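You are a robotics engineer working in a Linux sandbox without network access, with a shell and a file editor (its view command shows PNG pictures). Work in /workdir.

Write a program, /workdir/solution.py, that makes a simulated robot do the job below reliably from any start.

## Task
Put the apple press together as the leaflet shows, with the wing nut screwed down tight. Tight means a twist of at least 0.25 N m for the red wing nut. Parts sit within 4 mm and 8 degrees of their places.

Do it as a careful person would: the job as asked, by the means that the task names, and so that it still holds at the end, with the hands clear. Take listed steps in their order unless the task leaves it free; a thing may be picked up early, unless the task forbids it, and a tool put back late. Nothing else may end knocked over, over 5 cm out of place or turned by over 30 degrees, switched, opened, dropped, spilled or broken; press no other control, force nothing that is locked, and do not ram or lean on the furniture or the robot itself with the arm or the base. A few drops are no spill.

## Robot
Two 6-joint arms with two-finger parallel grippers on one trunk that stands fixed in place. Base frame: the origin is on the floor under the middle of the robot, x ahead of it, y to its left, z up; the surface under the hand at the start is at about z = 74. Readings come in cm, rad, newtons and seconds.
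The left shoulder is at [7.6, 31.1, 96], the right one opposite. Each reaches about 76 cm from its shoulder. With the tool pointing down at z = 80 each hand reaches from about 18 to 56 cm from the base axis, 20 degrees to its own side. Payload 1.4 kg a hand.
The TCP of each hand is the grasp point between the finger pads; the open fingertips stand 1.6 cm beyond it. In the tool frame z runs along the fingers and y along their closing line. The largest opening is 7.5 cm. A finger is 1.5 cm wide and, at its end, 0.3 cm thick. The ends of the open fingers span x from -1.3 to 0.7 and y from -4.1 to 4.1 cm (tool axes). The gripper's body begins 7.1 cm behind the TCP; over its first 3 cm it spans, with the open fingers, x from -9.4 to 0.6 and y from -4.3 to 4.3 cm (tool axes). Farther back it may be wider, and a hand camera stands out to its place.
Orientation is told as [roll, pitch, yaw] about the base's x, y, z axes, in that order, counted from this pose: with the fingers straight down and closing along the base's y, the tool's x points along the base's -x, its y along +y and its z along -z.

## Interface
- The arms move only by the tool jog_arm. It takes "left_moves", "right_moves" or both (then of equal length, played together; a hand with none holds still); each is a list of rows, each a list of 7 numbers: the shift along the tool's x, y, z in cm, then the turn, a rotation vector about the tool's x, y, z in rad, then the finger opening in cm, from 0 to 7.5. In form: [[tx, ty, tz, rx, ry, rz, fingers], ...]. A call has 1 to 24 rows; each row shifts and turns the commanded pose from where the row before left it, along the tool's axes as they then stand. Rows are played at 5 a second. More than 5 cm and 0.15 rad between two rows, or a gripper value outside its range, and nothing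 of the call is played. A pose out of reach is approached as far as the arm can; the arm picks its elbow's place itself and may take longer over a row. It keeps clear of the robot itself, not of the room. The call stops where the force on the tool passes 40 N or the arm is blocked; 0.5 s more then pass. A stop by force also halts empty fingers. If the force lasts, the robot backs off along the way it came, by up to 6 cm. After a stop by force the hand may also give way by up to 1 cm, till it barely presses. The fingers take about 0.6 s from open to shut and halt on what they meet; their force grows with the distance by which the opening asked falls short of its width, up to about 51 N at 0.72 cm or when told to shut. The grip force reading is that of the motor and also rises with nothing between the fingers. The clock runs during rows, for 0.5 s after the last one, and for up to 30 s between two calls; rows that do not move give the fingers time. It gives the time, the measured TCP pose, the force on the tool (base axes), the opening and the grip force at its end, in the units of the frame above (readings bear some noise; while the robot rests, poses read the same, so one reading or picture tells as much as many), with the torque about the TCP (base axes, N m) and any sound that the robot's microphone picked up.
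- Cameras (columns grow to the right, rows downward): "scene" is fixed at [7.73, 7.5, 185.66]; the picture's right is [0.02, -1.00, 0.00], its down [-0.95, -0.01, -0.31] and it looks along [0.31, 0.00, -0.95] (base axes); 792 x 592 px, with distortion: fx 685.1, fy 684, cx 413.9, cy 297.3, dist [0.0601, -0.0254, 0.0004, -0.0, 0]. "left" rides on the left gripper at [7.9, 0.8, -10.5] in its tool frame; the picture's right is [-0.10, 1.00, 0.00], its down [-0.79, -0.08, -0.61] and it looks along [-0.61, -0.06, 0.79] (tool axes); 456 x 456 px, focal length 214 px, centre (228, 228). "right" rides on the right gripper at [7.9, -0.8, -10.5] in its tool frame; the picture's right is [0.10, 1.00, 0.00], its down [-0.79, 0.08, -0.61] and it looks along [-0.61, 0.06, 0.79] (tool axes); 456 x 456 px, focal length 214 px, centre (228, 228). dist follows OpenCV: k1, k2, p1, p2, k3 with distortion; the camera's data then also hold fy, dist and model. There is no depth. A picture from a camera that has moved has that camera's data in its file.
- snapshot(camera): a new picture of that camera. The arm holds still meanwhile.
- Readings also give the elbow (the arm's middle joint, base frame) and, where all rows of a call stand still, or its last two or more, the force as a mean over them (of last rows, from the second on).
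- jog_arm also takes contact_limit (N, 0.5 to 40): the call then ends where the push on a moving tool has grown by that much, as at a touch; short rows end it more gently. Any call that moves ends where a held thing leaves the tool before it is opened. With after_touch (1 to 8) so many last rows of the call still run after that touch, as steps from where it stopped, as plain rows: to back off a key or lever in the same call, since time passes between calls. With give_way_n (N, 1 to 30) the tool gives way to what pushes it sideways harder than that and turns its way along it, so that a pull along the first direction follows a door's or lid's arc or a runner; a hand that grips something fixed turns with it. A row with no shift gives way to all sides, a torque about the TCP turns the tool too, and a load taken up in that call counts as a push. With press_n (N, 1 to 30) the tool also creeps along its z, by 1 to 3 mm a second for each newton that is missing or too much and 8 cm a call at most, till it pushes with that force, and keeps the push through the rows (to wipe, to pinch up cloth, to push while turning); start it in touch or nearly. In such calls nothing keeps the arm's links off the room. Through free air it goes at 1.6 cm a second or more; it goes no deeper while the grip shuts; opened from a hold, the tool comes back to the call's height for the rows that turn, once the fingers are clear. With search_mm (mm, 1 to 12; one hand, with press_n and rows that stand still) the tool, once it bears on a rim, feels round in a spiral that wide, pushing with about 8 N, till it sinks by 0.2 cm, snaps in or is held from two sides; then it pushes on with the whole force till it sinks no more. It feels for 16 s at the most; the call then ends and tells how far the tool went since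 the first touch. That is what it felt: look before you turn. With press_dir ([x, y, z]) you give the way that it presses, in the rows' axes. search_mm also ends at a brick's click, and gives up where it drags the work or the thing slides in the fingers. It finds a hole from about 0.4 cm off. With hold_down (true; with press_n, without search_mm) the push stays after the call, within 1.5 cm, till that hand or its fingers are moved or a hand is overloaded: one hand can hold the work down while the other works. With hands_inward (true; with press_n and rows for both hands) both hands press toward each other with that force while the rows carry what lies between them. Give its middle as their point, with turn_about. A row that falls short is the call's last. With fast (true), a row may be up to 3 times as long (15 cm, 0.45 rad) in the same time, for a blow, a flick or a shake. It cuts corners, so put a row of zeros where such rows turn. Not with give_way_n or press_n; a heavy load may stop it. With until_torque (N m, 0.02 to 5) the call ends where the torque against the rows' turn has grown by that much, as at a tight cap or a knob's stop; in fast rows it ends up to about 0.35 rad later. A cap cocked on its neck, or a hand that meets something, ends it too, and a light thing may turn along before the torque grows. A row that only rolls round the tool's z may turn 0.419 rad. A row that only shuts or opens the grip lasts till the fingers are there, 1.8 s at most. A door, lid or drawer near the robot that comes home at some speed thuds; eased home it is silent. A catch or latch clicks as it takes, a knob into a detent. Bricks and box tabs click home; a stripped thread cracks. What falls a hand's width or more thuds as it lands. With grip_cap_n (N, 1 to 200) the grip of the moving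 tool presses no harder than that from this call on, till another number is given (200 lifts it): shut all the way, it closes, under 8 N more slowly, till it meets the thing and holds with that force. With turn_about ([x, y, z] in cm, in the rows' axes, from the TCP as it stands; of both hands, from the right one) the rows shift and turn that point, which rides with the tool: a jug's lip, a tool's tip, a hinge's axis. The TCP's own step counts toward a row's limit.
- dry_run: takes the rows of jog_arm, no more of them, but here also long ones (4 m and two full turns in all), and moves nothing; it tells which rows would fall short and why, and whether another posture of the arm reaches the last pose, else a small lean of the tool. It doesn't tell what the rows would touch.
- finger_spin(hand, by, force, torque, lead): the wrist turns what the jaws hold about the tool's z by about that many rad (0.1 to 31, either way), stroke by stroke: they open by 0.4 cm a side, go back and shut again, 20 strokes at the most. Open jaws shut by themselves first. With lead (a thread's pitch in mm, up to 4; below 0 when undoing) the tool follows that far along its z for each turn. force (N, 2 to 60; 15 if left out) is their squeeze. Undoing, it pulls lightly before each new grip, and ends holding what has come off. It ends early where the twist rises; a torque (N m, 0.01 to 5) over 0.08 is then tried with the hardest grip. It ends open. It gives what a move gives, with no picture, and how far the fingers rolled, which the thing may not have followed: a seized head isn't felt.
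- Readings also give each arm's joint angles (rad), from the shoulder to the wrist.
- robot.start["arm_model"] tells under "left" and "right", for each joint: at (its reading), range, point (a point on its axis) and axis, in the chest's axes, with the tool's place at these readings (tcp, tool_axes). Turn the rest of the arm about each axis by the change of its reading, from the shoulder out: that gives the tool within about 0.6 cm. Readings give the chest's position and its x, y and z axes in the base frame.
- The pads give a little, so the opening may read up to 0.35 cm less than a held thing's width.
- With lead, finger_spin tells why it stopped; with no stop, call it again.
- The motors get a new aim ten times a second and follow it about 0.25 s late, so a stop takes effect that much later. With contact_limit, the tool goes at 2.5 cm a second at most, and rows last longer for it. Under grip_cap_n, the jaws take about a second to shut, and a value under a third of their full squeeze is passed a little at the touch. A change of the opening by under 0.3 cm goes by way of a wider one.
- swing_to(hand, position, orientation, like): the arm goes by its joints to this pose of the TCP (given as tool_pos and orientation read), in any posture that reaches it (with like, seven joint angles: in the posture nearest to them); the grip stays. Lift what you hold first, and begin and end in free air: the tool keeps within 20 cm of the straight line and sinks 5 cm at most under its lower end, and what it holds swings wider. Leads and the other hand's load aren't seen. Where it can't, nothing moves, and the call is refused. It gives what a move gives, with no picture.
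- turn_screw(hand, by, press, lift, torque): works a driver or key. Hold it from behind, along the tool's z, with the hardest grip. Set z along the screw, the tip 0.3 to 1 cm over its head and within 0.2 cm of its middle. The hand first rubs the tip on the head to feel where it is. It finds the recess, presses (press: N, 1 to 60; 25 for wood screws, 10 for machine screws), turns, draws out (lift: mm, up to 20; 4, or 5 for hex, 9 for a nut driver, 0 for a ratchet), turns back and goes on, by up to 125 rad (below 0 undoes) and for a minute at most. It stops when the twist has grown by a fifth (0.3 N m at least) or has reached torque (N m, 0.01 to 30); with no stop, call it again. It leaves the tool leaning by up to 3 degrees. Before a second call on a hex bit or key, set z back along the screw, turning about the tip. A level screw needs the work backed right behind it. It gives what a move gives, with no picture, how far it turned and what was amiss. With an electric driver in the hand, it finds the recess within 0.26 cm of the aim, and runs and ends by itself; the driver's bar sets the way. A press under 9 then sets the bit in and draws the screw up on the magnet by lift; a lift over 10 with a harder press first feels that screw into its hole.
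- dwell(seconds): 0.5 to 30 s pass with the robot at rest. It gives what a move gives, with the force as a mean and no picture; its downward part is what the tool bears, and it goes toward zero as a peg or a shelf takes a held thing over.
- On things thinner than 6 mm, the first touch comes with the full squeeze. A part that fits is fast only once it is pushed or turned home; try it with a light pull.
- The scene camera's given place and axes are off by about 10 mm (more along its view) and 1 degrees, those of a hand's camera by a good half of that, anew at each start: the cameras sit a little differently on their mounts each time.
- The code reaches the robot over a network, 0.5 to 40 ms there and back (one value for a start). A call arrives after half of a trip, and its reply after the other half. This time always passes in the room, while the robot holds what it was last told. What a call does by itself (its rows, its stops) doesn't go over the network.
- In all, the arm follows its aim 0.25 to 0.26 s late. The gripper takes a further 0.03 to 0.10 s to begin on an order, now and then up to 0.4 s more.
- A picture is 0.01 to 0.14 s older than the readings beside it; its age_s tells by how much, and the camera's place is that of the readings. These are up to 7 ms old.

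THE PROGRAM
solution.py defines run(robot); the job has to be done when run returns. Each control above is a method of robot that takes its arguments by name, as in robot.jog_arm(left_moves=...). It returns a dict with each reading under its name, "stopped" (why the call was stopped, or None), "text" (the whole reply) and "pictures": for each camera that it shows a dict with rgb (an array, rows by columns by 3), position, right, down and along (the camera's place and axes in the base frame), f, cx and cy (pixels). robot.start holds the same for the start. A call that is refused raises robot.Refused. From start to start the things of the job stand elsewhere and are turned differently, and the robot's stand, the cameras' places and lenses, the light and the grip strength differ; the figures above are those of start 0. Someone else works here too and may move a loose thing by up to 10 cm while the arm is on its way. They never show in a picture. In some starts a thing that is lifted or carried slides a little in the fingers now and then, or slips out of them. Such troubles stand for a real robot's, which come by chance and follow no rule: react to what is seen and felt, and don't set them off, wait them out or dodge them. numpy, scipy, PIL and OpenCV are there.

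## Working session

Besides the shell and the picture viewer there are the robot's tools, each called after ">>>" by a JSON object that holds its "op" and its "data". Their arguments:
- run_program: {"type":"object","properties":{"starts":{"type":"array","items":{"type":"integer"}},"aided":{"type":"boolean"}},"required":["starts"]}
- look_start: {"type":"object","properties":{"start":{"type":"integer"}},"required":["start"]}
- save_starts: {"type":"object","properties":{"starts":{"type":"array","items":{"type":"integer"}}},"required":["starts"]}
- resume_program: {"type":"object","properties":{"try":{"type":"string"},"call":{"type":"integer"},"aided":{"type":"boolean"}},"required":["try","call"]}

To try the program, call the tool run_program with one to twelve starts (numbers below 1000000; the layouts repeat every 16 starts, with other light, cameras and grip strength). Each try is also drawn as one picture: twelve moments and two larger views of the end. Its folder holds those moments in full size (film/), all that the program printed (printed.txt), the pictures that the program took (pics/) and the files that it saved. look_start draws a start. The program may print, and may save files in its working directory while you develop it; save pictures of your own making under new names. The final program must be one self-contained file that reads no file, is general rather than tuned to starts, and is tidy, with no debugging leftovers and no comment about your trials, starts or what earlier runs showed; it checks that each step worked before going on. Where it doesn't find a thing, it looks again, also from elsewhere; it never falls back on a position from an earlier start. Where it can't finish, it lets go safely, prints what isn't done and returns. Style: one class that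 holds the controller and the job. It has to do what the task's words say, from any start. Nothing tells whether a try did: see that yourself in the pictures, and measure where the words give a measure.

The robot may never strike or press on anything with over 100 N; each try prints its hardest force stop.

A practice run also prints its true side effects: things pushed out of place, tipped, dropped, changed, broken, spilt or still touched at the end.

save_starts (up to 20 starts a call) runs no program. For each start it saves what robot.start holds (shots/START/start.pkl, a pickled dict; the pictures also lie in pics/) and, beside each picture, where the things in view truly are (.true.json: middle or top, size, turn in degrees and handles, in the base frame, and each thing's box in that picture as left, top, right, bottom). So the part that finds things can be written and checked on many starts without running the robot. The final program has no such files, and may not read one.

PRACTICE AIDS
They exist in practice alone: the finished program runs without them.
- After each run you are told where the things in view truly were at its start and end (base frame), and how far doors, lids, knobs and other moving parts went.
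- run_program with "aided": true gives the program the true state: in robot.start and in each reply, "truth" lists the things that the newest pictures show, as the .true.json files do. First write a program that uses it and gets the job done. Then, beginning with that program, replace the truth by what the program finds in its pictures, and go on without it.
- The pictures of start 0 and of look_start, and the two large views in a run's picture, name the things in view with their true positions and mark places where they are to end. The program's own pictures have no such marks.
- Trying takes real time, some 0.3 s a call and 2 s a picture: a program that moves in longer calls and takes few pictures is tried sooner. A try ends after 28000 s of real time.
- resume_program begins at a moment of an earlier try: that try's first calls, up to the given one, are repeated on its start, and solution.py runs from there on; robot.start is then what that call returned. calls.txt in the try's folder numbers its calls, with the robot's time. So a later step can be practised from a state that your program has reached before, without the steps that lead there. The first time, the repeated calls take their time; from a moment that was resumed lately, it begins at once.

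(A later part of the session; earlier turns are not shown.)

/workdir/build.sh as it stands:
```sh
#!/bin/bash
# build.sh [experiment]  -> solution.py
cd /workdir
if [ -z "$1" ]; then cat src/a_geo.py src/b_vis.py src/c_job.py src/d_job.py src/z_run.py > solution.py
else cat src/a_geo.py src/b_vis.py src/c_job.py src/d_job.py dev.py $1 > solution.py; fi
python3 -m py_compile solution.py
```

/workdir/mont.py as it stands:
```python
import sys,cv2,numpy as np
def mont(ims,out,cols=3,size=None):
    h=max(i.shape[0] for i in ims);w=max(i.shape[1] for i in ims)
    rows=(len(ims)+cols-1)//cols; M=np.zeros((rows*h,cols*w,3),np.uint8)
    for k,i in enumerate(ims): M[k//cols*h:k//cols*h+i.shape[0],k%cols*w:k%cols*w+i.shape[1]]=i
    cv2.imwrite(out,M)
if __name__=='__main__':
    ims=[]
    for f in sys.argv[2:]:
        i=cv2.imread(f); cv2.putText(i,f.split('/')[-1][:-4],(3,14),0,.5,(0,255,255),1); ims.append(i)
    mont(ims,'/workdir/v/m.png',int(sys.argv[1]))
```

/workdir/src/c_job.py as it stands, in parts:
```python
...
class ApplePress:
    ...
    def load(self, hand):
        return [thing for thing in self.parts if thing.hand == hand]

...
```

```bash
cd /workdir; ./build.sh; cp -r src src_v10; awk 'length>120' solution.py | wc -l; python3 -m pyflakes solution.py 2>&1 | head -5
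```

```text
0
python3.13: No module named pyflakes
```

>>> {"op": "run_program", "data": {"starts": [209,225,223,219,214,210]}}

```text
start 209: the program ran to its end; ended at 1255 s after 766 calls; force stops 0; side effects: none; picture: runs/038_start209/film.png
truly, at the start (base frame, cm): beech stave middle [51.0, 38.8, 80.0], turned -81.0 degrees; beech stave middle [51.6, 34.6, 80.0], turned -81.0 degrees; beech stave middle [52.3, 30.5, 80.0], turned -81.0 degrees; beech stave middle [52.9, 26.3, 80.0], turned -81.0 degrees; beech stave middle [53.6, 22.2, 80.0], turned -81.0 degrees; beech stave middle [45.0, 37.8, 80.0], turned -81.0 degrees; beech stave middle [45.7, 33.7, 80.0], turned -81.0 degrees; beech stave middle [46.4, 29.5, 80.0], turned -81.0 degrees; beech stave middle [47.0, 25.4, 80.0], turned -81.0 degrees; beech stave middle [47.7, 21.2, 80.0], turned -81.0 degrees; steel hoop middle [68.7, 37.8, 74.9], turned 161.0 degrees; round pressing plate middle [64.6, -13.7, 76.1], turned 112.0 degrees; spacer block middle [45.1, -33.0, 75.7], turned 69.0 degrees; spacer block middle [55.1, -24.1, 75.7], turned -1.0 degrees; brass thrust collar middle [52.5, -15.7, 74.6], turned 88.0 degrees; red wing nut middle [64.4, -24.6, 75.5], turned -34.0 degrees
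truly, at the end (base frame, cm): beech stave middle [62.9, 11.1, 83.0], turned -126.0 degrees; beech stave middle [59.5, 12.3, 83.0], turned -90.0 degrees; beech stave middle [56.1, 1.8, 83.0], turned -125.0 degrees; beech stave middle [56.2, 11.2, 83.0], turned -54.0 degrees; beech stave middle [54.0, 4.7, 83.0], turned -162.0 degrees; beech stave middle [65.0, 8.3, 83.0], turned -162.0 degrees; beech stave middle [59.5, 0.7, 83.0], turned -90.0 degrees; beech stave middle [54.0, 8.3, 83.0], turned -18.0 degrees; beech stave middle [62.9, 1.9, 83.0], turned -54.0 degrees; beech stave middle [65.0, 4.8, 83.0], turned -18.0 degrees; steel hoop middle [59.6, 6.5, 87.3], turned 151.0 degrees; round pressing plate middle [59.5, 6.5, 80.1], turned 118.0 degrees; spacer block middle [59.4, 6.6, 87.5], turned 104.0 degrees; spacer block middle [59.4, 6.6, 84.0], turned 23.0 degrees; brass thrust collar middle [59.6, 6.6, 89.9], turned 89.0 degrees; red wing nut middle [59.5, 6.5, 92.0], turned 29.0 degrees

start 225: the program ran to its end; ended at 1380 s after 877 calls; force stops 0; side effects: none; picture: runs/038_start225/film.png
truly, at the start (base frame, cm): beech stave middle [51.0, 38.8, 80.0], turned -81.0 degrees; beech stave middle [51.6, 34.6, 80.0], turned -81.0 degrees; beech stave middle [52.3, 30.5, 80.0], turned -81.0 degrees; beech stave middle [52.9, 26.3, 80.0], turned -81.0 degrees; beech stave middle [53.6, 22.2, 80.0], turned -81.0 degrees; beech stave middle [45.0, 37.8, 80.0], turned -81.0 degrees; beech stave middle [45.7, 33.7, 80.0], turned -81.0 degrees; beech stave middle [46.4, 29.5, 80.0], turned -81.0 degrees; beech stave middle [47.0, 25.4, 80.0], turned -81.0 degrees; beech stave middle [47.7, 21.2, 80.0], turned -81.0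 degrees; steel hoop middle [68.7, 37.8, 74.9], turned 161.0 degrees; round pressing plate middle [64.6, -13.7, 76.1], turned 112.0 degrees; spacer block middle [45.1, -33.0, 75.7], turned 69.0 degrees; spacer block middle [55.1, -24.1, 75.7], turned -1.0 degrees; brass thrust collar middle [52.5, -15.7, 74.6], turned 88.0 degrees; red wing nut middle [64.4, -24.6, 75.5], turned -34.0 degrees
truly, at the end (base frame, cm): beech stave middle [63.0, 11.2, 83.0], turned -126.0 degrees; beech stave middle [56.1, 1.8, 83.0], turned -126.0 degrees; beech stave middle [56.1, 11.2, 83.0], turned -54.0 degrees; beech stave middle [54.1, 4.7, 83.0], turned -162.0 degrees; beech stave middle [65.1, 8.3, 83.0], turned -162.0 degrees; beech stave middle [59.5, 0.8, 83.0], turned -90.0 degrees; beech stave middle [54.1, 8.3, 83.0], turned -18.0 degrees; beech stave middle [62.9, 1.8, 83.0], turned -53.0 degrees; beech stave middle [65.0, 4.7, 83.0], turned -18.0 degrees; steel hoop middle [59.7, 6.4, 87.3], turned 153.0 degrees; round pressing plate middle [59.5, 6.5, 80.1], turned 117.0 degrees; spacer block middle [59.6, 6.6, 87.5], turned 104.0 degrees; spacer block middle [59.5, 6.6, 84.0], turned 23.0 degrees; brass thrust collar middle [59.4, 6.5, 89.9], turned 88.0 degrees; red wing nut middle [59.5, 6.5, 92.0], turned 28.0 degrees; stave stand middle [49.3, 30.0, 75.4], turned -81.0 degrees

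start 223: the program ran to its end; ended at 1159 s after 677 calls; force stops 0; side effects: none; picture: runs/038_start223/film.png
truly, at the start (base frame, cm): beech stave middle [40.4, 33.6, 80.0], turned -96.0 degrees; beech stave middle [40.0, 29.4, 80.0], turned -96.0 degrees; beech stave middle [39.5, 25.2, 80.0], turned -96.0 degrees; beech stave middle [39.1, 21.0, 80.0], turned -96.0 degrees; beech stave middle [38.6, 16.9, 80.0], turned -96.0 degrees; beech stave middle [34.4, 34.2, 80.0], turned -96.0 degrees; beech stave middle [34.0, 30.0, 80.0], turned -96.0 degrees; beech stave middle [33.5, 25.9, 80.0], turned -96.0 degrees; beech stave middle [33.1, 21.7, 80.0], turned -96.0 degrees; beech stave middle [32.7, 17.5, 80.0], turned -96.0 degrees; steel hoop middle [54.8, 24.7, 74.9], turned -121.0 degrees; round pressing plate middle [34.4, -21.1, 76.1], turned 61.0 degrees; spacer block middle [41.4, -38.6, 75.7], turned 80.0 degrees; spacer block middle [60.6, -32.1, 75.7], turned 64.0 degrees; brass thrust collar middle [63.0, 1.0, 74.6], turned 110.0 degrees; red wing nut middle [58.0, -20.5, 75.5], turned -161.0 degrees
truly, at the end (base frame, cm): beech stave middle [49.5, -9.3, 83.0], turned -90.0 degrees; beech stave middle [55.0, -1.7, 83.0], turned -162.0 degrees; beech stave middle [52.9, 1.1, 83.0], turned -126.0 degrees; beech stave middle [52.9, -8.1, 83.0], turned -54.0 degrees; beech stave middle [55.1, -5.3, 83.0], turned -18.0 degrees; beech stave middle [46.2, -8.2, 83.0], turned -126.0 degrees; beech stave middle [49.6, 2.2, 83.0], turned -90.0 degrees; beech stave middle [46.1, 1.2, 83.0], turned -54.0 degrees; beech stave middle [43.9, -5.3, 83.0], turned -162.0 degrees; beech stave middle [44.0, -1.8, 83.0],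 turned 163.0 degrees; steel hoop middle [49.5, -3.4, 87.3], turned -121.0 degrees; round pressing plate middle [49.6, -3.5, 80.1], turned 67.0 degrees; spacer block middle [49.5, -3.4, 84.0], turned 94.0 degrees; spacer block middle [49.6, -3.4, 87.5], turned 69.0 degrees; brass thrust collar middle [49.5, -3.6, 89.9], turned 126.0 degrees; red wing nut middle [49.5, -3.5, 92.0], turned -165.0 degrees

start 219: the program ran to its end; ended at 1228 s after 733 calls; force stops 0; side effects: none; picture: runs/038_start219/film.png
truly, at the start (base frame, cm): beech stave middle [42.2, 46.3, 80.0], turned -78.0 degrees; beech stave middle [43.1, 42.2, 80.0], turned -78.0 degrees; beech stave middle [43.9, 38.1, 80.0], turned -78.0 degrees; beech stave middle [44.8, 34.0, 80.0], turned -78.0 degrees; beech stave middle [45.7, 29.9, 80.0], turned -78.0 degrees; beech stave middle [36.3, 45.1, 80.0], turned -78.0 degrees; beech stave middle [37.2, 41.0, 80.0], turned -78.0 degrees; beech stave middle [38.1, 36.9, 80.0], turned -78.0 degrees; beech stave middle [38.9, 32.8, 80.0], turned -78.0 degrees; beech stave middle [39.8, 28.7, 80.0], turned -78.0 degrees; steel hoop middle [59.1, 39.1, 74.9], turned -177.0 degrees; round pressing plate middle [43.9, -7.9, 76.1], turned -21.0 degrees; spacer block middle [46.3, -26.2, 75.7], turned 162.0 degrees; spacer block middle [44.6, -18.4, 75.7], turned 8.0 degrees; brass thrust collar middle [56.1, -9.7, 74.6], turned -176.0 degrees; red wing nut middle [52.8, -26.8, 75.5], turned 82.0 degrees
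truly, at the end (base frame, cm): beech stave middle [60.0, 9.7, 83.0], turned 162.0 degrees; beech stave middle [57.9, 16.2, 83.0], turned -126.0 degrees; beech stave middle [57.9, 6.8, 83.0], turned -54.0 degrees; beech stave middle [51.1, 16.3, 83.0], turned -54.0 degrees; beech stave middle [49.0, 9.7, 83.0], turned -162.0 degrees; beech stave middle [60.0, 13.3, 83.0], turned -162.0 degrees; beech stave middle [54.5, 17.2, 83.0], turned -90.0 degrees; beech stave middle [54.5, 5.7, 83.0], turned -90.0 degrees; beech stave middle [51.2, 6.8, 83.0], turned -126.0 degrees; beech stave middle [49.0, 13.3, 83.0], turned 162.0 degrees; steel hoop middle [54.6, 11.5, 87.3], turned -175.0 degrees; round pressing plate middle [54.6, 11.5, 80.1], turned -22.0 degrees; spacer block middle [54.5, 11.6, 87.5], turned -174.0 degrees; spacer block middle [54.4, 11.5, 84.0], turned 10.0 degrees; brass thrust collar middle [54.4, 11.6, 89.9], turned -168.0 degrees; red wing nut middle [54.5, 11.5, 92.0], turned 30.0 degrees

start 214: the program ran to its end; ended at 1238 s after 747 calls; force stops 0; side effects: none; picture: runs/038_start214/film.png
truly, at the start (base frame, cm): beech stave middle [45.3, 43.9, 80.0], turned -100.0 degrees; beech stave middle [44.5, 39.7, 80.0], turned -100.0 degrees; beech stave middle [43.8, 35.6, 80.0], turned -100.0 degrees; beech stave middle [43.0, 31.5, 80.0], turned -100.0 degrees; beech stave middle [42.3, 27.3, 80.0], turned -100.0 degrees; beech stave middle [39.4, 45.0, 80.0], turned -100.0 degrees; beech stave middle [38.6, 40.8, 80.0], turned -100.0 degrees; beech stave middle [37.9, 36.7, 80.0], turned -100.0 degrees; beech stave middle [37.1, 32.6, 80.0], turned -100.0 degrees; beech stave middle [36.4, 28.4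, 80.0], turned -100.0 degrees; steel hoop middle [64.4, 42.3, 74.9], turned -170.0 degrees; round pressing plate middle [48.5, -20.8, 76.1], turned 167.0 degrees; spacer block middle [39.5, -5.3, 75.7], turned 95.0 degrees; spacer block middle [65.6, -20.7, 75.7], turned -16.0 degrees; brass thrust collar middle [68.6, 19.3, 74.6], turned -94.0 degrees; red wing nut middle [56.2, -5.8, 75.5], turned -13.0 degrees
truly, at the end (base frame, cm): beech stave middle [57.9, 6.9, 83.0], turned -53.0 degrees; beech stave middle [51.1, 6.7, 83.0], turned -125.0 degrees; beech stave middle [48.9, 13.3, 83.0], turned 162.0 degrees; beech stave middle [57.9, 16.1, 83.0], turned -126.0 degrees; beech stave middle [51.1, 16.2, 83.0], turned -54.0 degrees; beech stave middle [60.0, 9.7, 83.0], turned 162.0 degrees; beech stave middle [54.5, 5.6, 83.0], turned -90.0 degrees; beech stave middle [49.0, 9.7, 83.0], turned -162.0 degrees; beech stave middle [60.1, 13.3, 83.0], turned -162.0 degrees; beech stave middle [54.5, 17.3, 83.0], turned -89.0 degrees; steel hoop middle [54.5, 11.5, 87.3], turned -166.0 degrees; round pressing plate middle [54.5, 11.5, 80.1], turned 177.0 degrees; spacer block middle [54.6, 11.5, 84.0], turned 94.0 degrees; spacer block middle [54.5, 11.6, 87.5], turned 19.0 degrees; brass thrust collar middle [54.4, 11.6, 89.9], turned -95.0 degrees; red wing nut middle [54.5, 11.5, 92.0], turned -44.0 degrees

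start 210: the program ran to its end; ended at 1244 s after 722 calls; force stops 0; side effects: none; picture: runs/038_start210/film.png
truly, at the start (base frame, cm): beech stave middle [43.9, 26.5, 80.0], turned -93.0 degrees; beech stave middle [43.7, 22.3, 80.0], turned -93.0 degrees; beech stave middle [43.4, 18.1, 80.0], turned -93.0 degrees; beech stave middle [43.2, 13.9, 80.0], turned -93.0 degrees; beech stave middle [42.9, 9.7, 80.0], turned -93.0 degrees; beech stave middle [37.9, 26.9, 80.0], turned -93.0 degrees; beech stave middle [37.7, 22.7, 80.0], turned -93.0 degrees; beech stave middle [37.4, 18.5, 80.0], turned -93.0 degrees; beech stave middle [37.2, 14.3, 80.0], turned -93.0 degrees; beech stave middle [36.9, 10.1, 80.0], turned -93.0 degrees; steel hoop middle [58.5, 14.5, 74.9], turned 148.0 degrees; round pressing plate middle [52.4, -44.1, 76.1], turned -158.0 degrees; spacer block middle [43.4, -25.0, 75.7], turned 150.0 degrees; spacer block middle [60.3, -31.1, 75.7], turned 22.0 degrees; brass thrust collar middle [42.1, -34.6, 74.6], turned 164.0 degrees; red wing nut middle [69.0, -34.9, 75.5], turned -16.0 degrees
truly, at the end (base frame, cm): beech stave middle [60.0, -6.7, 83.0], turned -162.0 degrees; beech stave middle [51.1, -13.1, 83.0], turned -126.0 degrees; beech stave middle [49.0, -10.2, 83.0], turned -162.0 degrees; beech stave middle [51.1, -3.7, 83.0], turned -54.0 degrees; beech stave middle [60.0, -10.2, 83.0], turned -18.0 degrees; beech stave middle [57.9, -3.9, 83.0], turned -126.0 degrees; beech stave middle [54.6, -2.7, 83.0], turned -90.0 degrees; beech stave middle [49.0, -6.7, 83.0], turned -18.0 degrees; beech stave middle [57.9, -13.1, 83.0], turned -54.0 degrees; steel hoop middle [54.5, -8.7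, 87.3], turned 146.0 degrees; round pressing plate middle [54.6, -8.5, 80.1], turned -126.0 degrees; spacer block middle [54.5, -8.4, 84.0], turned 158.0 degrees; spacer block middle [54.6, -8.4, 87.5], turned 38.0 degrees; brass thrust collar middle [54.5, -8.4, 89.9], turned 171.0 degrees; red wing nut middle [54.5, -8.5, 92.0], turned -16.0 degrees; stave stand middle [40.4, 18.3, 75.4], turned -93.0 degrees
```

```bash
cd /workdir; for d in runs/038_*; do echo "$d: [$(cat $d/printed.txt | head -3)] snaps $(grep -c snapshot $d/calls.txt)"; done; ls runs/038_start225/film | head -20 | tr '\n' ' '
```

```text
runs/038_start209: [] snaps 101
runs/038_start210: [] snaps 97
runs/038_start214: [] snaps 96
runs/038_start219: [] snaps 97
runs/038_start223: [] snaps 88
runs/038_start225: [] snaps 115
00_0s.png 01_47s.png 02_97s.png 03_157s.png 04_228s.png 05_320s.png 06_501s.png 07_688s.png 08_846s.png 09_992s.png 10_1225s.png 11_1380s.png 
```

View /workdir/runs/038_start225/film.png

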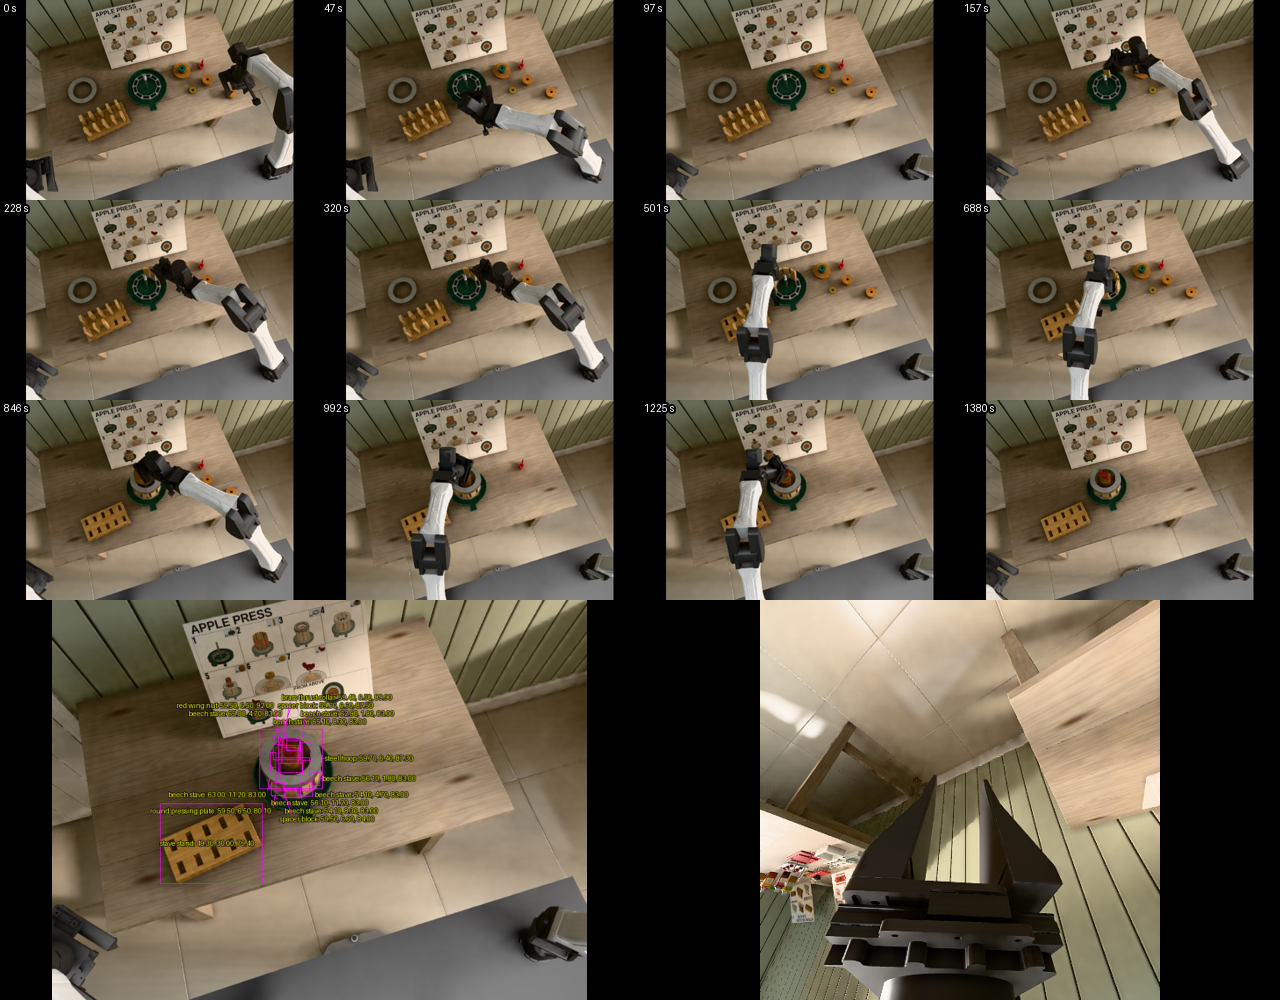

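```bash
cd /workdir; cat cp.py; ls runs/038_start225/pics | grep png | tail -42 | tr '\n' ' '; echo; ls runs/038_start223/pics | grep png | tail -3
```

```text
import sys,cv2,glob,numpy as np
from mont import mont
# cp.py run cols zoom x0,y0,x1,y1 n...   (pics/ folder of a clean run)
run,cols,z,c=sys.argv[1],int(sys.argv[2]),float(sys.argv[3]),[int(a) for a in sys.argv[4].split(',')]
ims=[]
for it in sys.argv[5:]:
    f=glob.glob(f'runs/{run}/pics/{int(it):03d}_*.png');im=cv2.imread(f[0]);im=(255*(im/255)**.8).astype(np.uint8)
    if 'scene' not in f[0]: im=im[::-1,::-1]
    im=cv2.resize(im[c[1]:c[3],c[0]:c[2]],None,fx=z,fy=z,interpolation=cv2.INTER_CUBIC);cv2.putText(im,it,(3,14),0,.5,(0,255,255),1);ims.append(im)
mont(ims,'v/m.png',cols)
515_left.png 531_left.png 534_left.png 537_left.png 545_left.png 561_left.png 564_left.png 568_left.png 575_left.png 590_left.png 592_left.png 594_left.png 596_left.png 599_left.png 605_right.png 612_right.png 627_right.png 640_right.png 643_right.png 651_right.png 665_right.png 674_right.png 677_right.png 686_right.png 699_right.png 706_right.png 712_left.png 720_left.png 734_left.png 738_left.png 744_right.png 752_right.png 757_left.png 760_right.png 787_left.png 809_left.png 831_left.png 852_left.png 874_left.png 897_left.png 910_left.png 917_left.png 
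670_right.png
692_right.png
713_right.png
```

>>> {"op": "run_program", "data": {"starts": [211,213,215,217,218,222]}}

```text
start 211: the program ran to its end; ended at 1188 s after 685 calls; force stops 0; side effects: none; picture: runs/039_start211/film.png
truly, at the start (base frame, cm): beech stave middle [38.4, 32.6, 80.0], turned -84.0 degrees; beech stave middle [38.8, 28.4, 80.0], turned -84.0 degrees; beech stave middle [39.3, 24.3, 80.0], turned -84.0 degrees; beech stave middle [39.7, 20.1, 80.0], turned -84.0 degrees; beech stave middle [40.2, 15.9, 80.0], turned -84.0 degrees; beech stave middle [32.4, 32.0, 80.0], turned -84.0 degrees; beech stave middle [32.9, 27.8, 80.0], turned -84.0 degrees; beech stave middle [33.3, 23.6, 80.0], turned -84.0 degrees; beech stave middle [33.7, 19.5, 80.0], turned -84.0 degrees; beech stave middle [34.2, 15.3, 80.0], turned -84.0 degrees; steel hoop middle [52.8, 29.5, 74.9], turned -100.0 degrees; round pressing plate middle [48.3, -35.9, 76.1], turned 1.0 degrees; spacer block middle [31.9, -23.0, 75.7], turned -172.0 degrees; spacer block middle [29.9, -9.6, 75.7], turned 87.0 degrees; brass thrust collar middle [36.3, -30.0, 74.6], turned 179.0 degrees; red wing nut middle [53.9, -19.1, 75.5], turned 112.0 degrees
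truly, at the end (base frame, cm): beech stave middle [55.0, -1.8, 83.0], turned -162.0 degrees; beech stave middle [46.1, -8.2, 83.0], turned -126.0 degrees; beech stave middle [52.9, 1.1, 83.0], turned -126.0 degrees; beech stave middle [55.0, -5.3, 83.0], turned -19.0 degrees; beech stave middle [46.1, 1.2, 83.0], turned -54.0 degrees; beech stave middle [44.1, -5.3, 83.0], turned -162.0 degrees; beech stave middle [44.0, -1.8, 83.0], turned 162.0 degrees; beech stave middle [49.6, 2.3, 83.0], turned -91.0 degrees; beech stave middle [52.9, -8.1, 83.0], turned -54.0 degrees; steel hoop middle [49.6, -3.5, 87.3], turned -89.0 degrees; round pressing plate middle [49.6, -3.5, 80.1], turned 11.0 degrees; spacer block middle [49.6, -3.4, 87.5], turned -177.0 degrees; spacer block middle [49.6, -3.5, 84.0], turned 83.0 degrees; brass thrust collar middle [49.5, -3.4, 89.9], turned 179.0 degrees; red wing nut middle [49.5, -3.5, 92.0], turned 32.0 degrees; stave stand middle [36.3, 23.9, 75.4], turned -84.0 degrees

start 213: the program ran to its end; ended at 1189 s after 689 calls; force stops 0; side effects: none; picture: runs/039_start213/film.png
truly, at the start (base frame, cm): beech stave middle [41.7, 32.3, 80.0], turned -76.0 degrees; beech stave middle [42.7, 28.2, 80.0], turned -76.0 degrees; beech stave middle [43.7, 24.1, 80.0], turned -76.0 degrees; beech stave middle [44.7, 20.1, 80.0], turned -76.0 degrees; beech stave middle [45.7, 16.0, 80.0], turned -76.0 degrees; beech stave middle [35.9, 30.9, 80.0], turned -76.0 degrees; beech stave middle [36.9, 26.8, 80.0], turned -76.0 degrees; beech stave middle [37.9, 22.7, 80.0], turned -76.0 degrees; beech stave middle [38.9, 18.6, 80.0], turned -76.0 degrees; beech stave middle [39.9, 14.5, 80.0], turned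 -76.0 degrees; steel hoop middle [64.2, 29.8, 74.9], turned -163.0 degrees; round pressing plate middle [37.7, -21.4, 76.1], turned -93.0 degrees; spacer block middle [44.0, -30.6, 75.7], turned -93.0 degrees; spacer block middle [46.6, -39.9, 75.7], turned 6.0 degrees; brass thrust collar middle [60.9, -17.7, 74.6], turned -23.0 degrees; red wing nut middle [58.8, -25.1, 75.5], turned 15.0 degrees
truly, at the end (base frame, cm): beech stave middle [54.6, -9.3, 83.0], turned -90.0 degrees; beech stave middle [57.9, 1.1, 83.0], turned -126.0 degrees; beech stave middle [54.5, 2.3, 83.0], turned -90.0 degrees; beech stave middle [49.0, -1.7, 83.0], turned -18.0 degrees; beech stave middle [51.1, 1.2, 83.0], turned -54.0 degrees; beech stave middle [51.1, -8.3, 83.0], turned -126.0 degrees; beech stave middle [60.0, -1.7, 83.0], turned -162.0 degrees; beech stave middle [49.0, -5.3, 83.0], turned -162.0 degrees; beech stave middle [57.9, -8.1, 83.0], turned -53.0 degrees; beech stave middle [60.1, -5.3, 83.0], turned -18.0 degrees; steel hoop middle [54.7, -3.6, 87.3], turned -169.0 degrees; round pressing plate middle [54.5, -3.5, 80.1], turned -93.0 degrees; spacer block middle [54.6, -3.4, 87.5], turned -91.0 degrees; spacer block middle [54.6, -3.4, 84.0], turned 18.0 degrees; brass thrust collar middle [54.6, -3.4, 89.9], turned -20.0 degrees; red wing nut middle [54.5, -3.5, 92.0], turned -2.0 degrees

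start 215: the program ran to its end; ended at 1240 s after 732 calls; force stops 0; side effects: none; picture: runs/039_start215/film.png
truly, at the start (base frame, cm): beech stave middle [37.3, 31.3, 80.0], turned -88.0 degrees; beech stave middle [37.5, 27.1, 80.0], turned -88.0 degrees; beech stave middle [37.6, 22.9, 80.0], turned -88.0 degrees; beech stave middle [37.8, 18.7, 80.0], turned -88.0 degrees; beech stave middle [38.0, 14.5, 80.0], turned -88.0 degrees; beech stave middle [31.3, 31.0, 80.0], turned -88.0 degrees; beech stave middle [31.5, 26.8, 80.0], turned -88.0 degrees; beech stave middle [31.7, 22.6, 80.0], turned -88.0 degrees; beech stave middle [31.8, 18.4, 80.0], turned -88.0 degrees; beech stave middle [32.0, 14.2, 80.0], turned -88.0 degrees; steel hoop middle [57.1, 22.4, 74.9], turned 94.0 degrees; round pressing plate middle [34.5, -26.5, 76.1], turned -98.0 degrees; spacer block middle [61.1, -39.0, 75.7], turned -68.0 degrees; spacer block middle [31.5, -9.9, 75.7], turned -168.0 degrees; brass thrust collar middle [45.7, -37.3, 74.6], turned -177.0 degrees; red wing nut middle [61.0, -29.6, 75.5], turned -105.0 degrees
truly, at the end (base frame, cm): beech stave middle [55.0, -1.7, 83.0], turned -162.0 degrees; beech stave middle [46.1, -8.2, 83.0], turned -126.0 degrees; beech stave middle [52.9, -8.2, 83.0], turned -54.0 degrees; beech stave middle [55.0, -5.3, 83.0], turned -18.0 degrees; beech stave middle [43.9, -1.7, 83.0], turned 162.0 degrees; beech stave middle [53.0, 1.2, 83.0], turned -126.0 degrees; beech stave middle [49.5, 2.3, 83.0], turned -90.0 degrees; beech stave middle [46.1, 1.2, 83.0], turned -54.0 degrees; beech stave middle [44.0, -5.3, 83.0], turned -162.0 degrees; steel hoop middle [49.6, -3.6, 87.3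], turned 109.0 degrees; round pressing plate middle [49.5, -3.5, 80.1], turned -100.0 degrees; spacer block middle [49.6, -3.4, 87.5], turned -59.0 degrees; spacer block middle [49.6, -3.4, 84.0], turned -169.0 degrees; brass thrust collar middle [49.5, -3.6, 89.9], turned -138.0 degrees; red wing nut middle [49.5, -3.5, 92.0], turned -135.0 degrees; stave stand middle [34.7, 22.8, 75.4], turned -88.0 degrees

start 217: the program ran to its end; ended at 1154 s after 678 calls; force stops 0; side effects: none; picture: runs/039_start217/film.png
truly, at the start (base frame, cm): beech stave middle [37.5, 33.3, 80.0], turned -87.0 degrees; beech stave middle [37.8, 29.1, 80.0], turned -87.0 degrees; beech stave middle [38.0, 24.9, 80.0], turned -87.0 degrees; beech stave middle [38.3, 20.7, 80.0], turned -87.0 degrees; beech stave middle [38.6, 16.5, 80.0], turned -87.0 degrees; beech stave middle [31.6, 32.9, 80.0], turned -87.0 degrees; beech stave middle [31.8, 28.7, 80.0], turned -87.0 degrees; beech stave middle [32.1, 24.5, 80.0], turned -87.0 degrees; beech stave middle [32.3, 20.4, 80.0], turned -87.0 degrees; beech stave middle [32.6, 16.2, 80.0], turned -87.0 degrees; steel hoop middle [52.7, 31.8, 74.9], turned -178.0 degrees; round pressing plate middle [36.8, -17.5, 76.1], turned -169.0 degrees; spacer block middle [31.7, -4.4, 75.7], turned -75.0 degrees; spacer block middle [56.2, -22.1, 75.7], turned -91.0 degrees; brass thrust collar middle [46.2, -32.4, 74.6], turned -171.0 degrees; red wing nut middle [48.2, -19.6, 75.5], turned -167.0 degrees
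truly, at the end (base frame, cm): beech stave middle [55.0, 3.2, 83.0], turned -162.0 degrees; beech stave middle [52.9, 6.1, 83.0], turned -126.0 degrees; beech stave middle [53.0, -3.2, 83.0], turned -54.0 degrees; beech stave middle [55.0, -0.3, 83.0], turned -18.0 degrees; beech stave middle [49.5, 7.3, 83.0], turned -90.0 degrees; beech stave middle [46.1, 6.2, 83.0], turned -54.0 degrees; beech stave middle [46.0, -3.2, 83.0], turned -126.0 degrees; beech stave middle [44.0, -0.3, 83.0], turned -162.0 degrees; beech stave middle [43.9, 3.3, 83.0], turned 162.0 degrees; steel hoop middle [49.6, 1.6, 87.3], turned -157.0 degrees; round pressing plate middle [49.6, 1.5, 80.1], turned -169.0 degrees; spacer block middle [49.6, 1.5, 84.0], turned -91.0 degrees; spacer block middle [49.6, 1.6, 87.5], turned -87.0 degrees; brass thrust collar middle [49.5, 1.4, 89.9], turned -138.0 degrees; red wing nut middle [49.5, 1.5, 92.0], turned -166.0 degrees; stave stand middle [35.1, 24.7, 75.4], turned -87.0 degrees

start 218: the program ran to its end; ended at 1387 s after 701 calls; force stops 0; side effects: none; picture: runs/039_start218/film.png
truly, at the start (base frame, cm): beech stave middle [36.9, 31.0, 80.0], turned -89.0 degrees; beech stave middle [37.0, 26.8, 80.0], turned -89.0 degrees; beech stave middle [37.1, 22.6, 80.0], turned -89.0 degrees; beech stave middle [37.2, 18.4, 80.0], turned -89.0 degrees; beech stave middle [37.3, 14.2, 80.0], turned -89.0 degrees; beech stave middle [30.9, 30.9, 80.0], turned -89.0 degrees; beech stave middle [31.0, 26.7, 80.0], turned -89.0 degrees; beech stave middle [31.1, 22.5, 80.0], turned -89.0 degrees; beech stave middle [31.2, 18.3, 80.0], turned -89.0 degrees; beech stave middle [31.3, 14.1, 80.0], turned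 -89.0 degrees; steel hoop middle [52.0, 30.2, 74.9], turned 20.0 degrees; round pressing plate middle [35.9, -26.3, 76.1], turned 32.0 degrees; spacer block middle [50.6, -22.9, 75.7], turned 118.0 degrees; spacer block middle [63.7, -33.2, 75.7], turned 124.0 degrees; brass thrust collar middle [45.8, 17.3, 74.6], turned 175.0 degrees; red wing nut middle [47.2, -36.0, 75.5], turned 45.0 degrees
truly, at the end (base frame, cm): beech stave middle [50.0, -1.8, 83.0], turned -162.0 degrees; beech stave middle [44.5, -9.2, 83.0], turned -90.0 degrees; beech stave middle [41.0, -8.2, 83.0], turned -126.0 degrees; beech stave middle [47.9, 1.1, 83.0], turned -126.0 degrees; beech stave middle [50.1, -5.2, 83.0], turned -18.0 degrees; beech stave middle [44.6, 2.3, 83.0], turned -90.0 degrees; beech stave middle [41.1, 1.2, 83.0], turned -54.0 degrees; beech stave middle [39.0, -5.3, 83.0], turned -162.0 degrees; beech stave middle [39.0, -1.7, 83.0], turned 162.0 degrees; beech stave middle [47.9, -8.1, 83.0], turned -54.0 degrees; steel hoop middle [44.5, -3.5, 87.3], turned 13.0 degrees; round pressing plate middle [44.6, -3.4, 80.1], turned 27.0 degrees; spacer block middle [44.5, -3.4, 87.5], turned 123.0 degrees; spacer block middle [44.5, -3.4, 84.0], turned 129.0 degrees; brass thrust collar middle [44.5, -3.5, 89.9], turned 165.0 degrees; red wing nut middle [44.5, -3.5, 92.0], turned 18.0 degrees

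start 222: the program ran to its end; ended at 1190 s after 691 calls; force stops 0; side effects: none; picture: runs/039_start222/film.png
truly, at the start (base frame, cm): beech stave middle [45.2, 36.1, 80.0], turned -94.0 degrees; beech stave middle [44.9, 31.9, 80.0], turned -94.0 degrees; beech stave middle [44.5, 27.7, 80.0], turned -94.0 degrees; beech stave middle [44.2, 23.5, 80.0], turned -94.0 degrees; beech stave middle [43.9, 19.4, 80.0], turned -94.0 degrees; beech stave middle [39.2, 36.6, 80.0], turned -94.0 degrees; beech stave middle [38.9, 32.4, 80.0], turned -94.0 degrees; beech stave middle [38.6, 28.2, 80.0], turned -94.0 degrees; beech stave middle [38.2, 24.0, 80.0], turned -94.0 degrees; beech stave middle [37.9, 19.8, 80.0], turned -94.0 degrees; steel hoop middle [58.3, 19.1, 74.9], turned 180.0 degrees; round pressing plate middle [42.8, -22.6, 76.1], turned -26.0 degrees; spacer block middle [75.1, -31.8, 75.7], turned -174.0 degrees; spacer block middle [62.9, -38.5, 75.7], turned 87.0 degrees; brass thrust collar middle [62.6, -21.2, 74.6], turned -115.0 degrees; red wing nut middle [32.1, -27.4, 75.5], turned -54.0 degrees
truly, at the end (base frame, cm): beech stave middle [55.0, -1.8, 83.0], turned -162.0 degrees; beech stave middle [43.9, -5.3, 83.0], turned -162.0 degrees; beech stave middle [52.9, 1.2, 83.0], turned -126.0 degrees; beech stave middle [46.1, 1.2, 83.0], turned -54.0 degrees; beech stave middle [49.5, -9.3, 83.0], turned -90.0 degrees; beech stave middle [46.1, -8.2, 83.0], turned -126.0 degrees; beech stave middle [44.0, -1.7, 83.0], turned 162.0 degrees; beech stave middle [49.5, 2.2, 83.0], turned -90.0 degrees; beech stave middle [55.0, -5.3, 83.0], turned -18.0 degrees; steel hoop middle [49.4, -3.5, 87.3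], turned -176.0 degrees; round pressing plate middle [49.5, -3.5, 80.1], turned -22.0 degrees; spacer block middle [49.5, -3.4, 87.5], turned -174.0 degrees; spacer block middle [49.5, -3.4, 84.0], turned 97.0 degrees; brass thrust collar middle [49.4, -3.5, 89.9], turned -112.0 degrees; red wing nut middle [49.5, -3.5, 92.0], turned 1.0 degrees; stave stand middle [41.5, 28.0, 75.4], turned -94.0 degrees
```

```bash
cd /workdir; for d in runs/039_*; do echo "$d: [$(cat $d/printed.txt | head -3)]"; done; cat runs/039_start211/pics/$(ls runs/039_start211/pics | grep json | tail -1) | tr -d ' \n' | cut -c1-400; echo; cat > t54.py <<'EOF'
import glob,json,cv2,numpy as np
from mont import mont
# for each run: the latest hand pictures that look at the unlisted stave's socket from outside; a ring marks it
R={'039_start211':((49.5,-3.5),(49.5,-9.3)),'039_start215':((49.5,-3.5),(49.5,-9.3)),'039_start217':((49.5,1.5),(49.5,-4.3)),
   '039_start222':((49.5,-3.5),(52.9,-8.1)),'038_start225':((59.5,6.5),(59.5,12.3))}
ims=[]
for r,(b,s) in R.items():
    P=np.r_[s,83.];out=np.r_[np.subtract(s,b)/5.8,0];c=[]
    fs=[f for f in sorted(glob.glob(f'runs/{r}/pics/*.png')) if 'scene' not in f][-32:]
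    for f in fs:
        j=json.load(open(f[:-3]+'json'));j=j.get('camera',j) if isinstance(j.get('camera'),dict) else j
        d=P-j['position'];z=d@j['along']
        if z<3: continue
        u,v=j['cx']+j['f']*(d@j['right'])/z,j['cy']+j['f']*(d@j['down'])/z
        if 30<u<426 and 30<v<426: c.append((-(d@out)/np.linalg.norm(d),f,u,v))
    for sc,f,u,v in sorted(c,reverse=True)[:3]:
        im=(255*(cv2.imread(f)/255)**.75).astype(np.uint8);cv2.circle(im,(int(u),int(v)),6,(255,255,0),1);im=cv2.resize(im[::-1,::-1],(320,320),interpolation=cv2.INTER_AREA)
        cv2.putText(im,r[-3:]+' '+f.split('/')[-1][:-4],(3,14),0,.5,(0,255,255),1);ims.append(im)
mont(ims,'v/m.png',6)
EOF
python3 t54.py
```

```text
runs/039_start211: []
runs/039_start213: []
runs/039_start215: []
runs/039_start217: []
runs/039_start218: []
runs/039_start222: []
{"position":[46.94,-15.76,98.13],"right":[-0.9835,0.1614,-0.0812],"down":[-0.0085,0.4074,0.9132],"along":[0.1805,0.8989,-0.3993],"f":213.9,"cx":228.0,"cy":228.0,"age_s":0.044}
```

View /workdir/v/m.png

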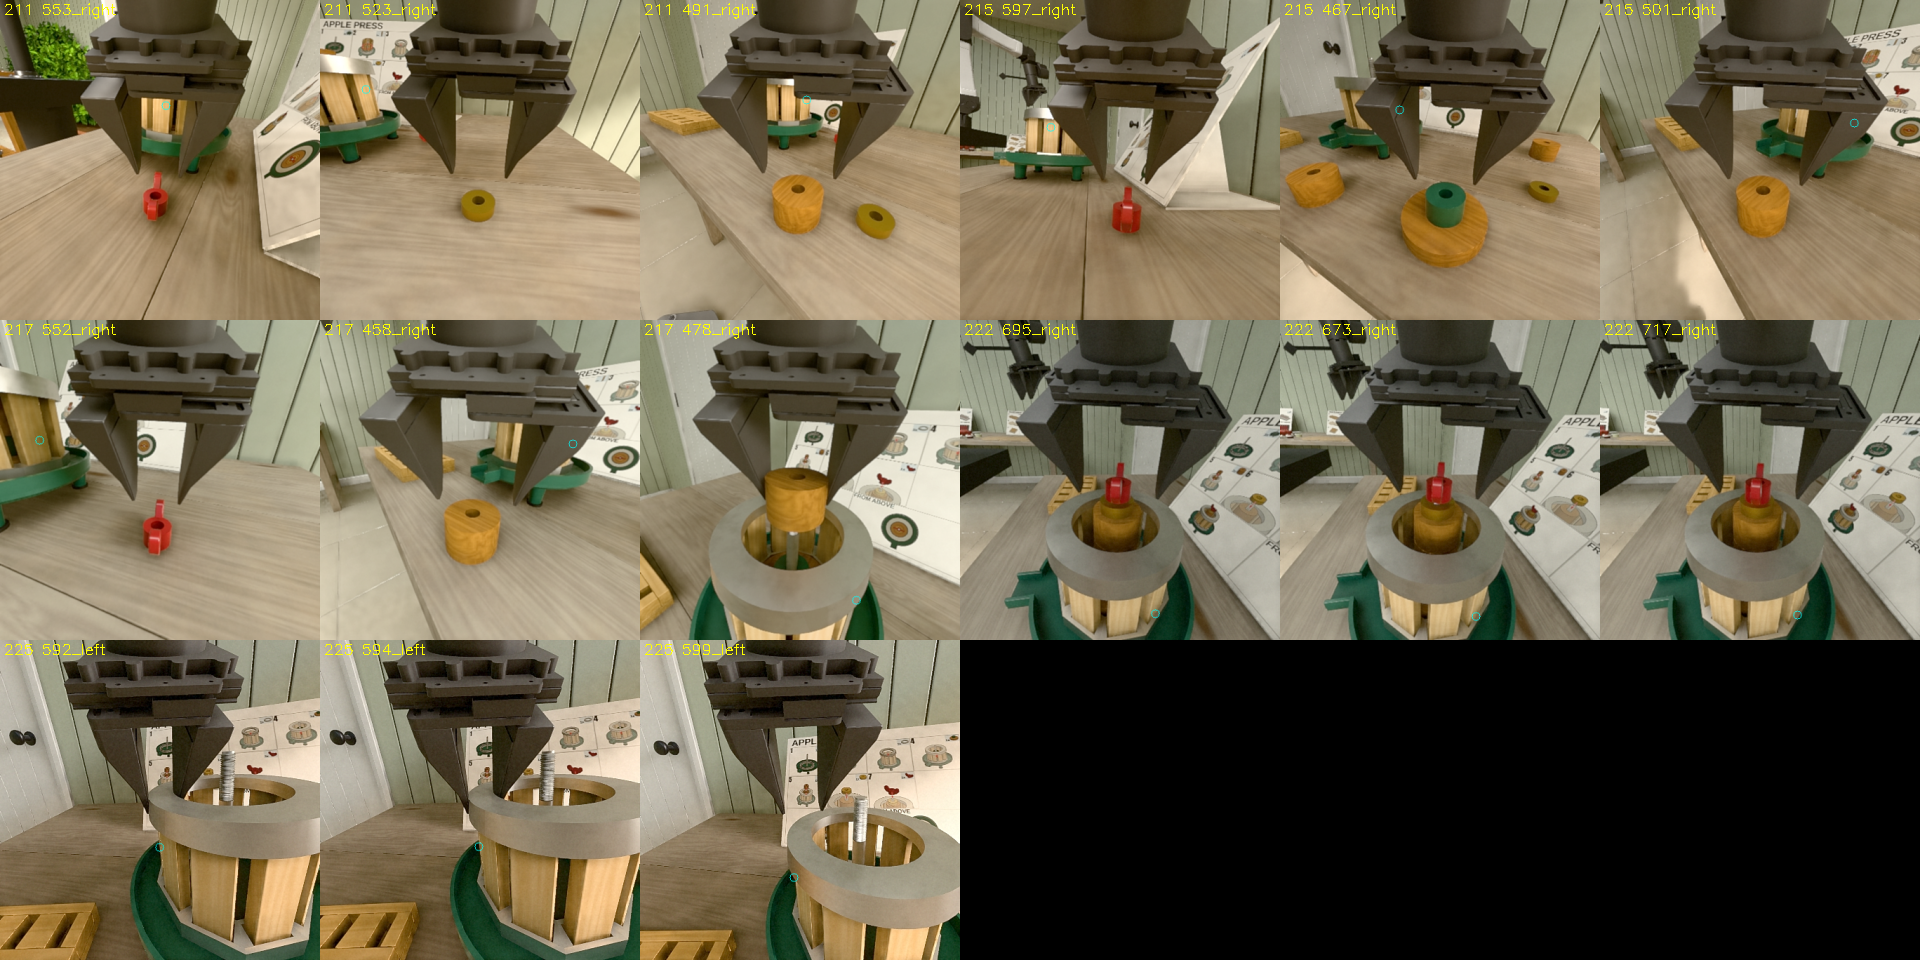

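```bash
cd /workdir; for r in 038_start225 038_start209 038_start214 038_start219 039_start215 039_start218; do echo "$r: $(ls runs/$r/pics | grep png | sed 's/_left.png/L/;s/_right.png/R/;s/_scene.png/S/' | tail -n +17 | tr '\n' ' ')"; done; python3 - <<'EOF'
import cv2,numpy as np,glob
from mont import mont
ims=[]
for r,ns in (('038_start225',(561,564,568,575,592,917)),('039_start222',None)):
    fs=sorted(glob.glob(f'runs/{r}/pics/*.png'))
    fs=[f for f in fs if int(f.split('/')[-1][:3]) in ns] if ns else [f for f in fs if 395<int(f.split('/')[-1][:3])<460][:5]+fs[-1:]
    for f in fs:
        im=(255*(cv2.imread(f)/255)**.75).astype(np.uint8)[::-1,::-1][110:456,55:401].copy();cv2.putText(im,r[-3:]+' '+f.split('/')[-1][:-4],(3,14),0,.5,(0,255,255),1);ims.append(im)
mont(ims,'v/m.png',4)
EOF
```

```text
038_start225: 050S 056R 066R 078R 096R 099R 103R 112R 128R 130R 142R 146L 148R 163R 165R 183R 185R 199R 201R 206L 209R 225R 228R 234L 243L 258L 262L 265L 273L 284L 294L 299R 302L 317L 320L 323L 331L 346L 349L 353L 360L 372L 388L 391L 395L 403L 414L 424L 428R 431L 447L 449L 463L 466L 469L 477L 487L 502L 505L 508L 515L 531L 534L 537L 545L 561L 564L 568L 575L 590L 592L 594L 596L 599L 605R 612R 627R 640R 643R 651R 665R 674R 677R 686R 699R 706R 712L 720L 734L 738L 744R 752R 757L 760R 787L 809L 831L 852L 874L 897L 910L 917L 
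038_start209: 051S 057R 067R 084R 086R 102R 106R 110R 119R 132R 148R 151R 157L 166L 178L 194L 197L 201L 208L 224L 227L 231L 238L 253L 256L 260L 268L 284L 287L 291L 299L 310L 320L 324R 328L 340L 356L 359L 362L 369L 385L 388L 391L 399L 415L 418L 422L 430L 444L 448L 452L 459L 473L 475L 477L 479L 481L 483L 486L 492R 500R 513R 523R 527R 534R 549R 558R 561R 569R 584R 594R 600L 607L 624L 628L 634R 643R 647L 650R 677L 698L 720L 742L 764L 785L 793L 800L 807L 
038_start214: 049S 053L 063L 074L 086L 091R 094L 105L 121L 124L 128L 138L 154L 157L 161L 170L 186L 190L 193L 201L 216L 219L 223L 230L 243L 259L 262L 265L 274L 284L 300L 303L 308L 315L 328L 343L 346L 350L 357L 373L 376L 379L 386L 402L 405L 408L 416L 421L 435L 438L 441L 449L 462L 465L 468L 476L 490L 501L 504L 511L 524L 535L 540R 547R 562R 572R 579L 586L 600L 604L 607L 615L 619R 622L 648L 669L 691L 713L 735L 756L 770L 777L 784L 
038_start219: 047S 051L 061L 066L 082L 085L 089L 099L 114L 117L 121L 129L 144L 147L 151L 159L 173L 177L 180L 189L 205L 208L 212L 221L 232L 249L 252L 255L 263L 278L 281L 284L 292L 306L 309L 313L 320L 332L 344L 348R 352L 364L 376L 392L 395L 398L 407L 422L 425L 429L 437L 450L 452L 454L 456L 458L 460L 464L 468L 475L 489L 500L 503L 510L 524L 533L 537R 545R 559R 568R 575L 582L 597L 601L 607R 614R 618L 621R 648L 670L 692L 713L 735L 757L 
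039_start215: 050S 056R 064R 082R 085R 089R 097R 114R 117R 123L 132L 148L 152L 155L 165L 180L 184L 187L 195L 211L 214L 221R 229R 245R 248R 254L 262L 274L 285L 289R 291L 304L 307L 312L 319L 331L 343L 347R 351L 365L 368L 371L 379L 394L 397L 401L 408L 423L 427L 430L 437L 453L 455L 457L 459L 462L 467R 475R 487R 498R 501R 509R 524R 534R 538R 545R 558R 568R 571R 578R 590R 594R 597R 605R 609L 612R 637R 658R 680R 702R 724R 745R 768R 
039_start218: 048S 054R 058S 063R 072R 087R 091R 095R 099S 104R 108S 113R 117S 122R 130R 145R 150R 154L 162L 176L 180L 183L 192L 207L 210L 214L 221L 236L 239L 242L 250L 265L 268L 272L 279L 293L 297L 300L 307L 323L 326L 329L 337L 352L 355L 358L 367L 371L 385L 388L 392L 401L 414L 417L 422R 430R 444R 457R 460R 467R 481R 492R 495R 502R 506L 509R 524R 534R 539L 546L 560L 564L 569R 576R 579L 581R 606R 628R 650R 671R 693R 714R 738R 
```

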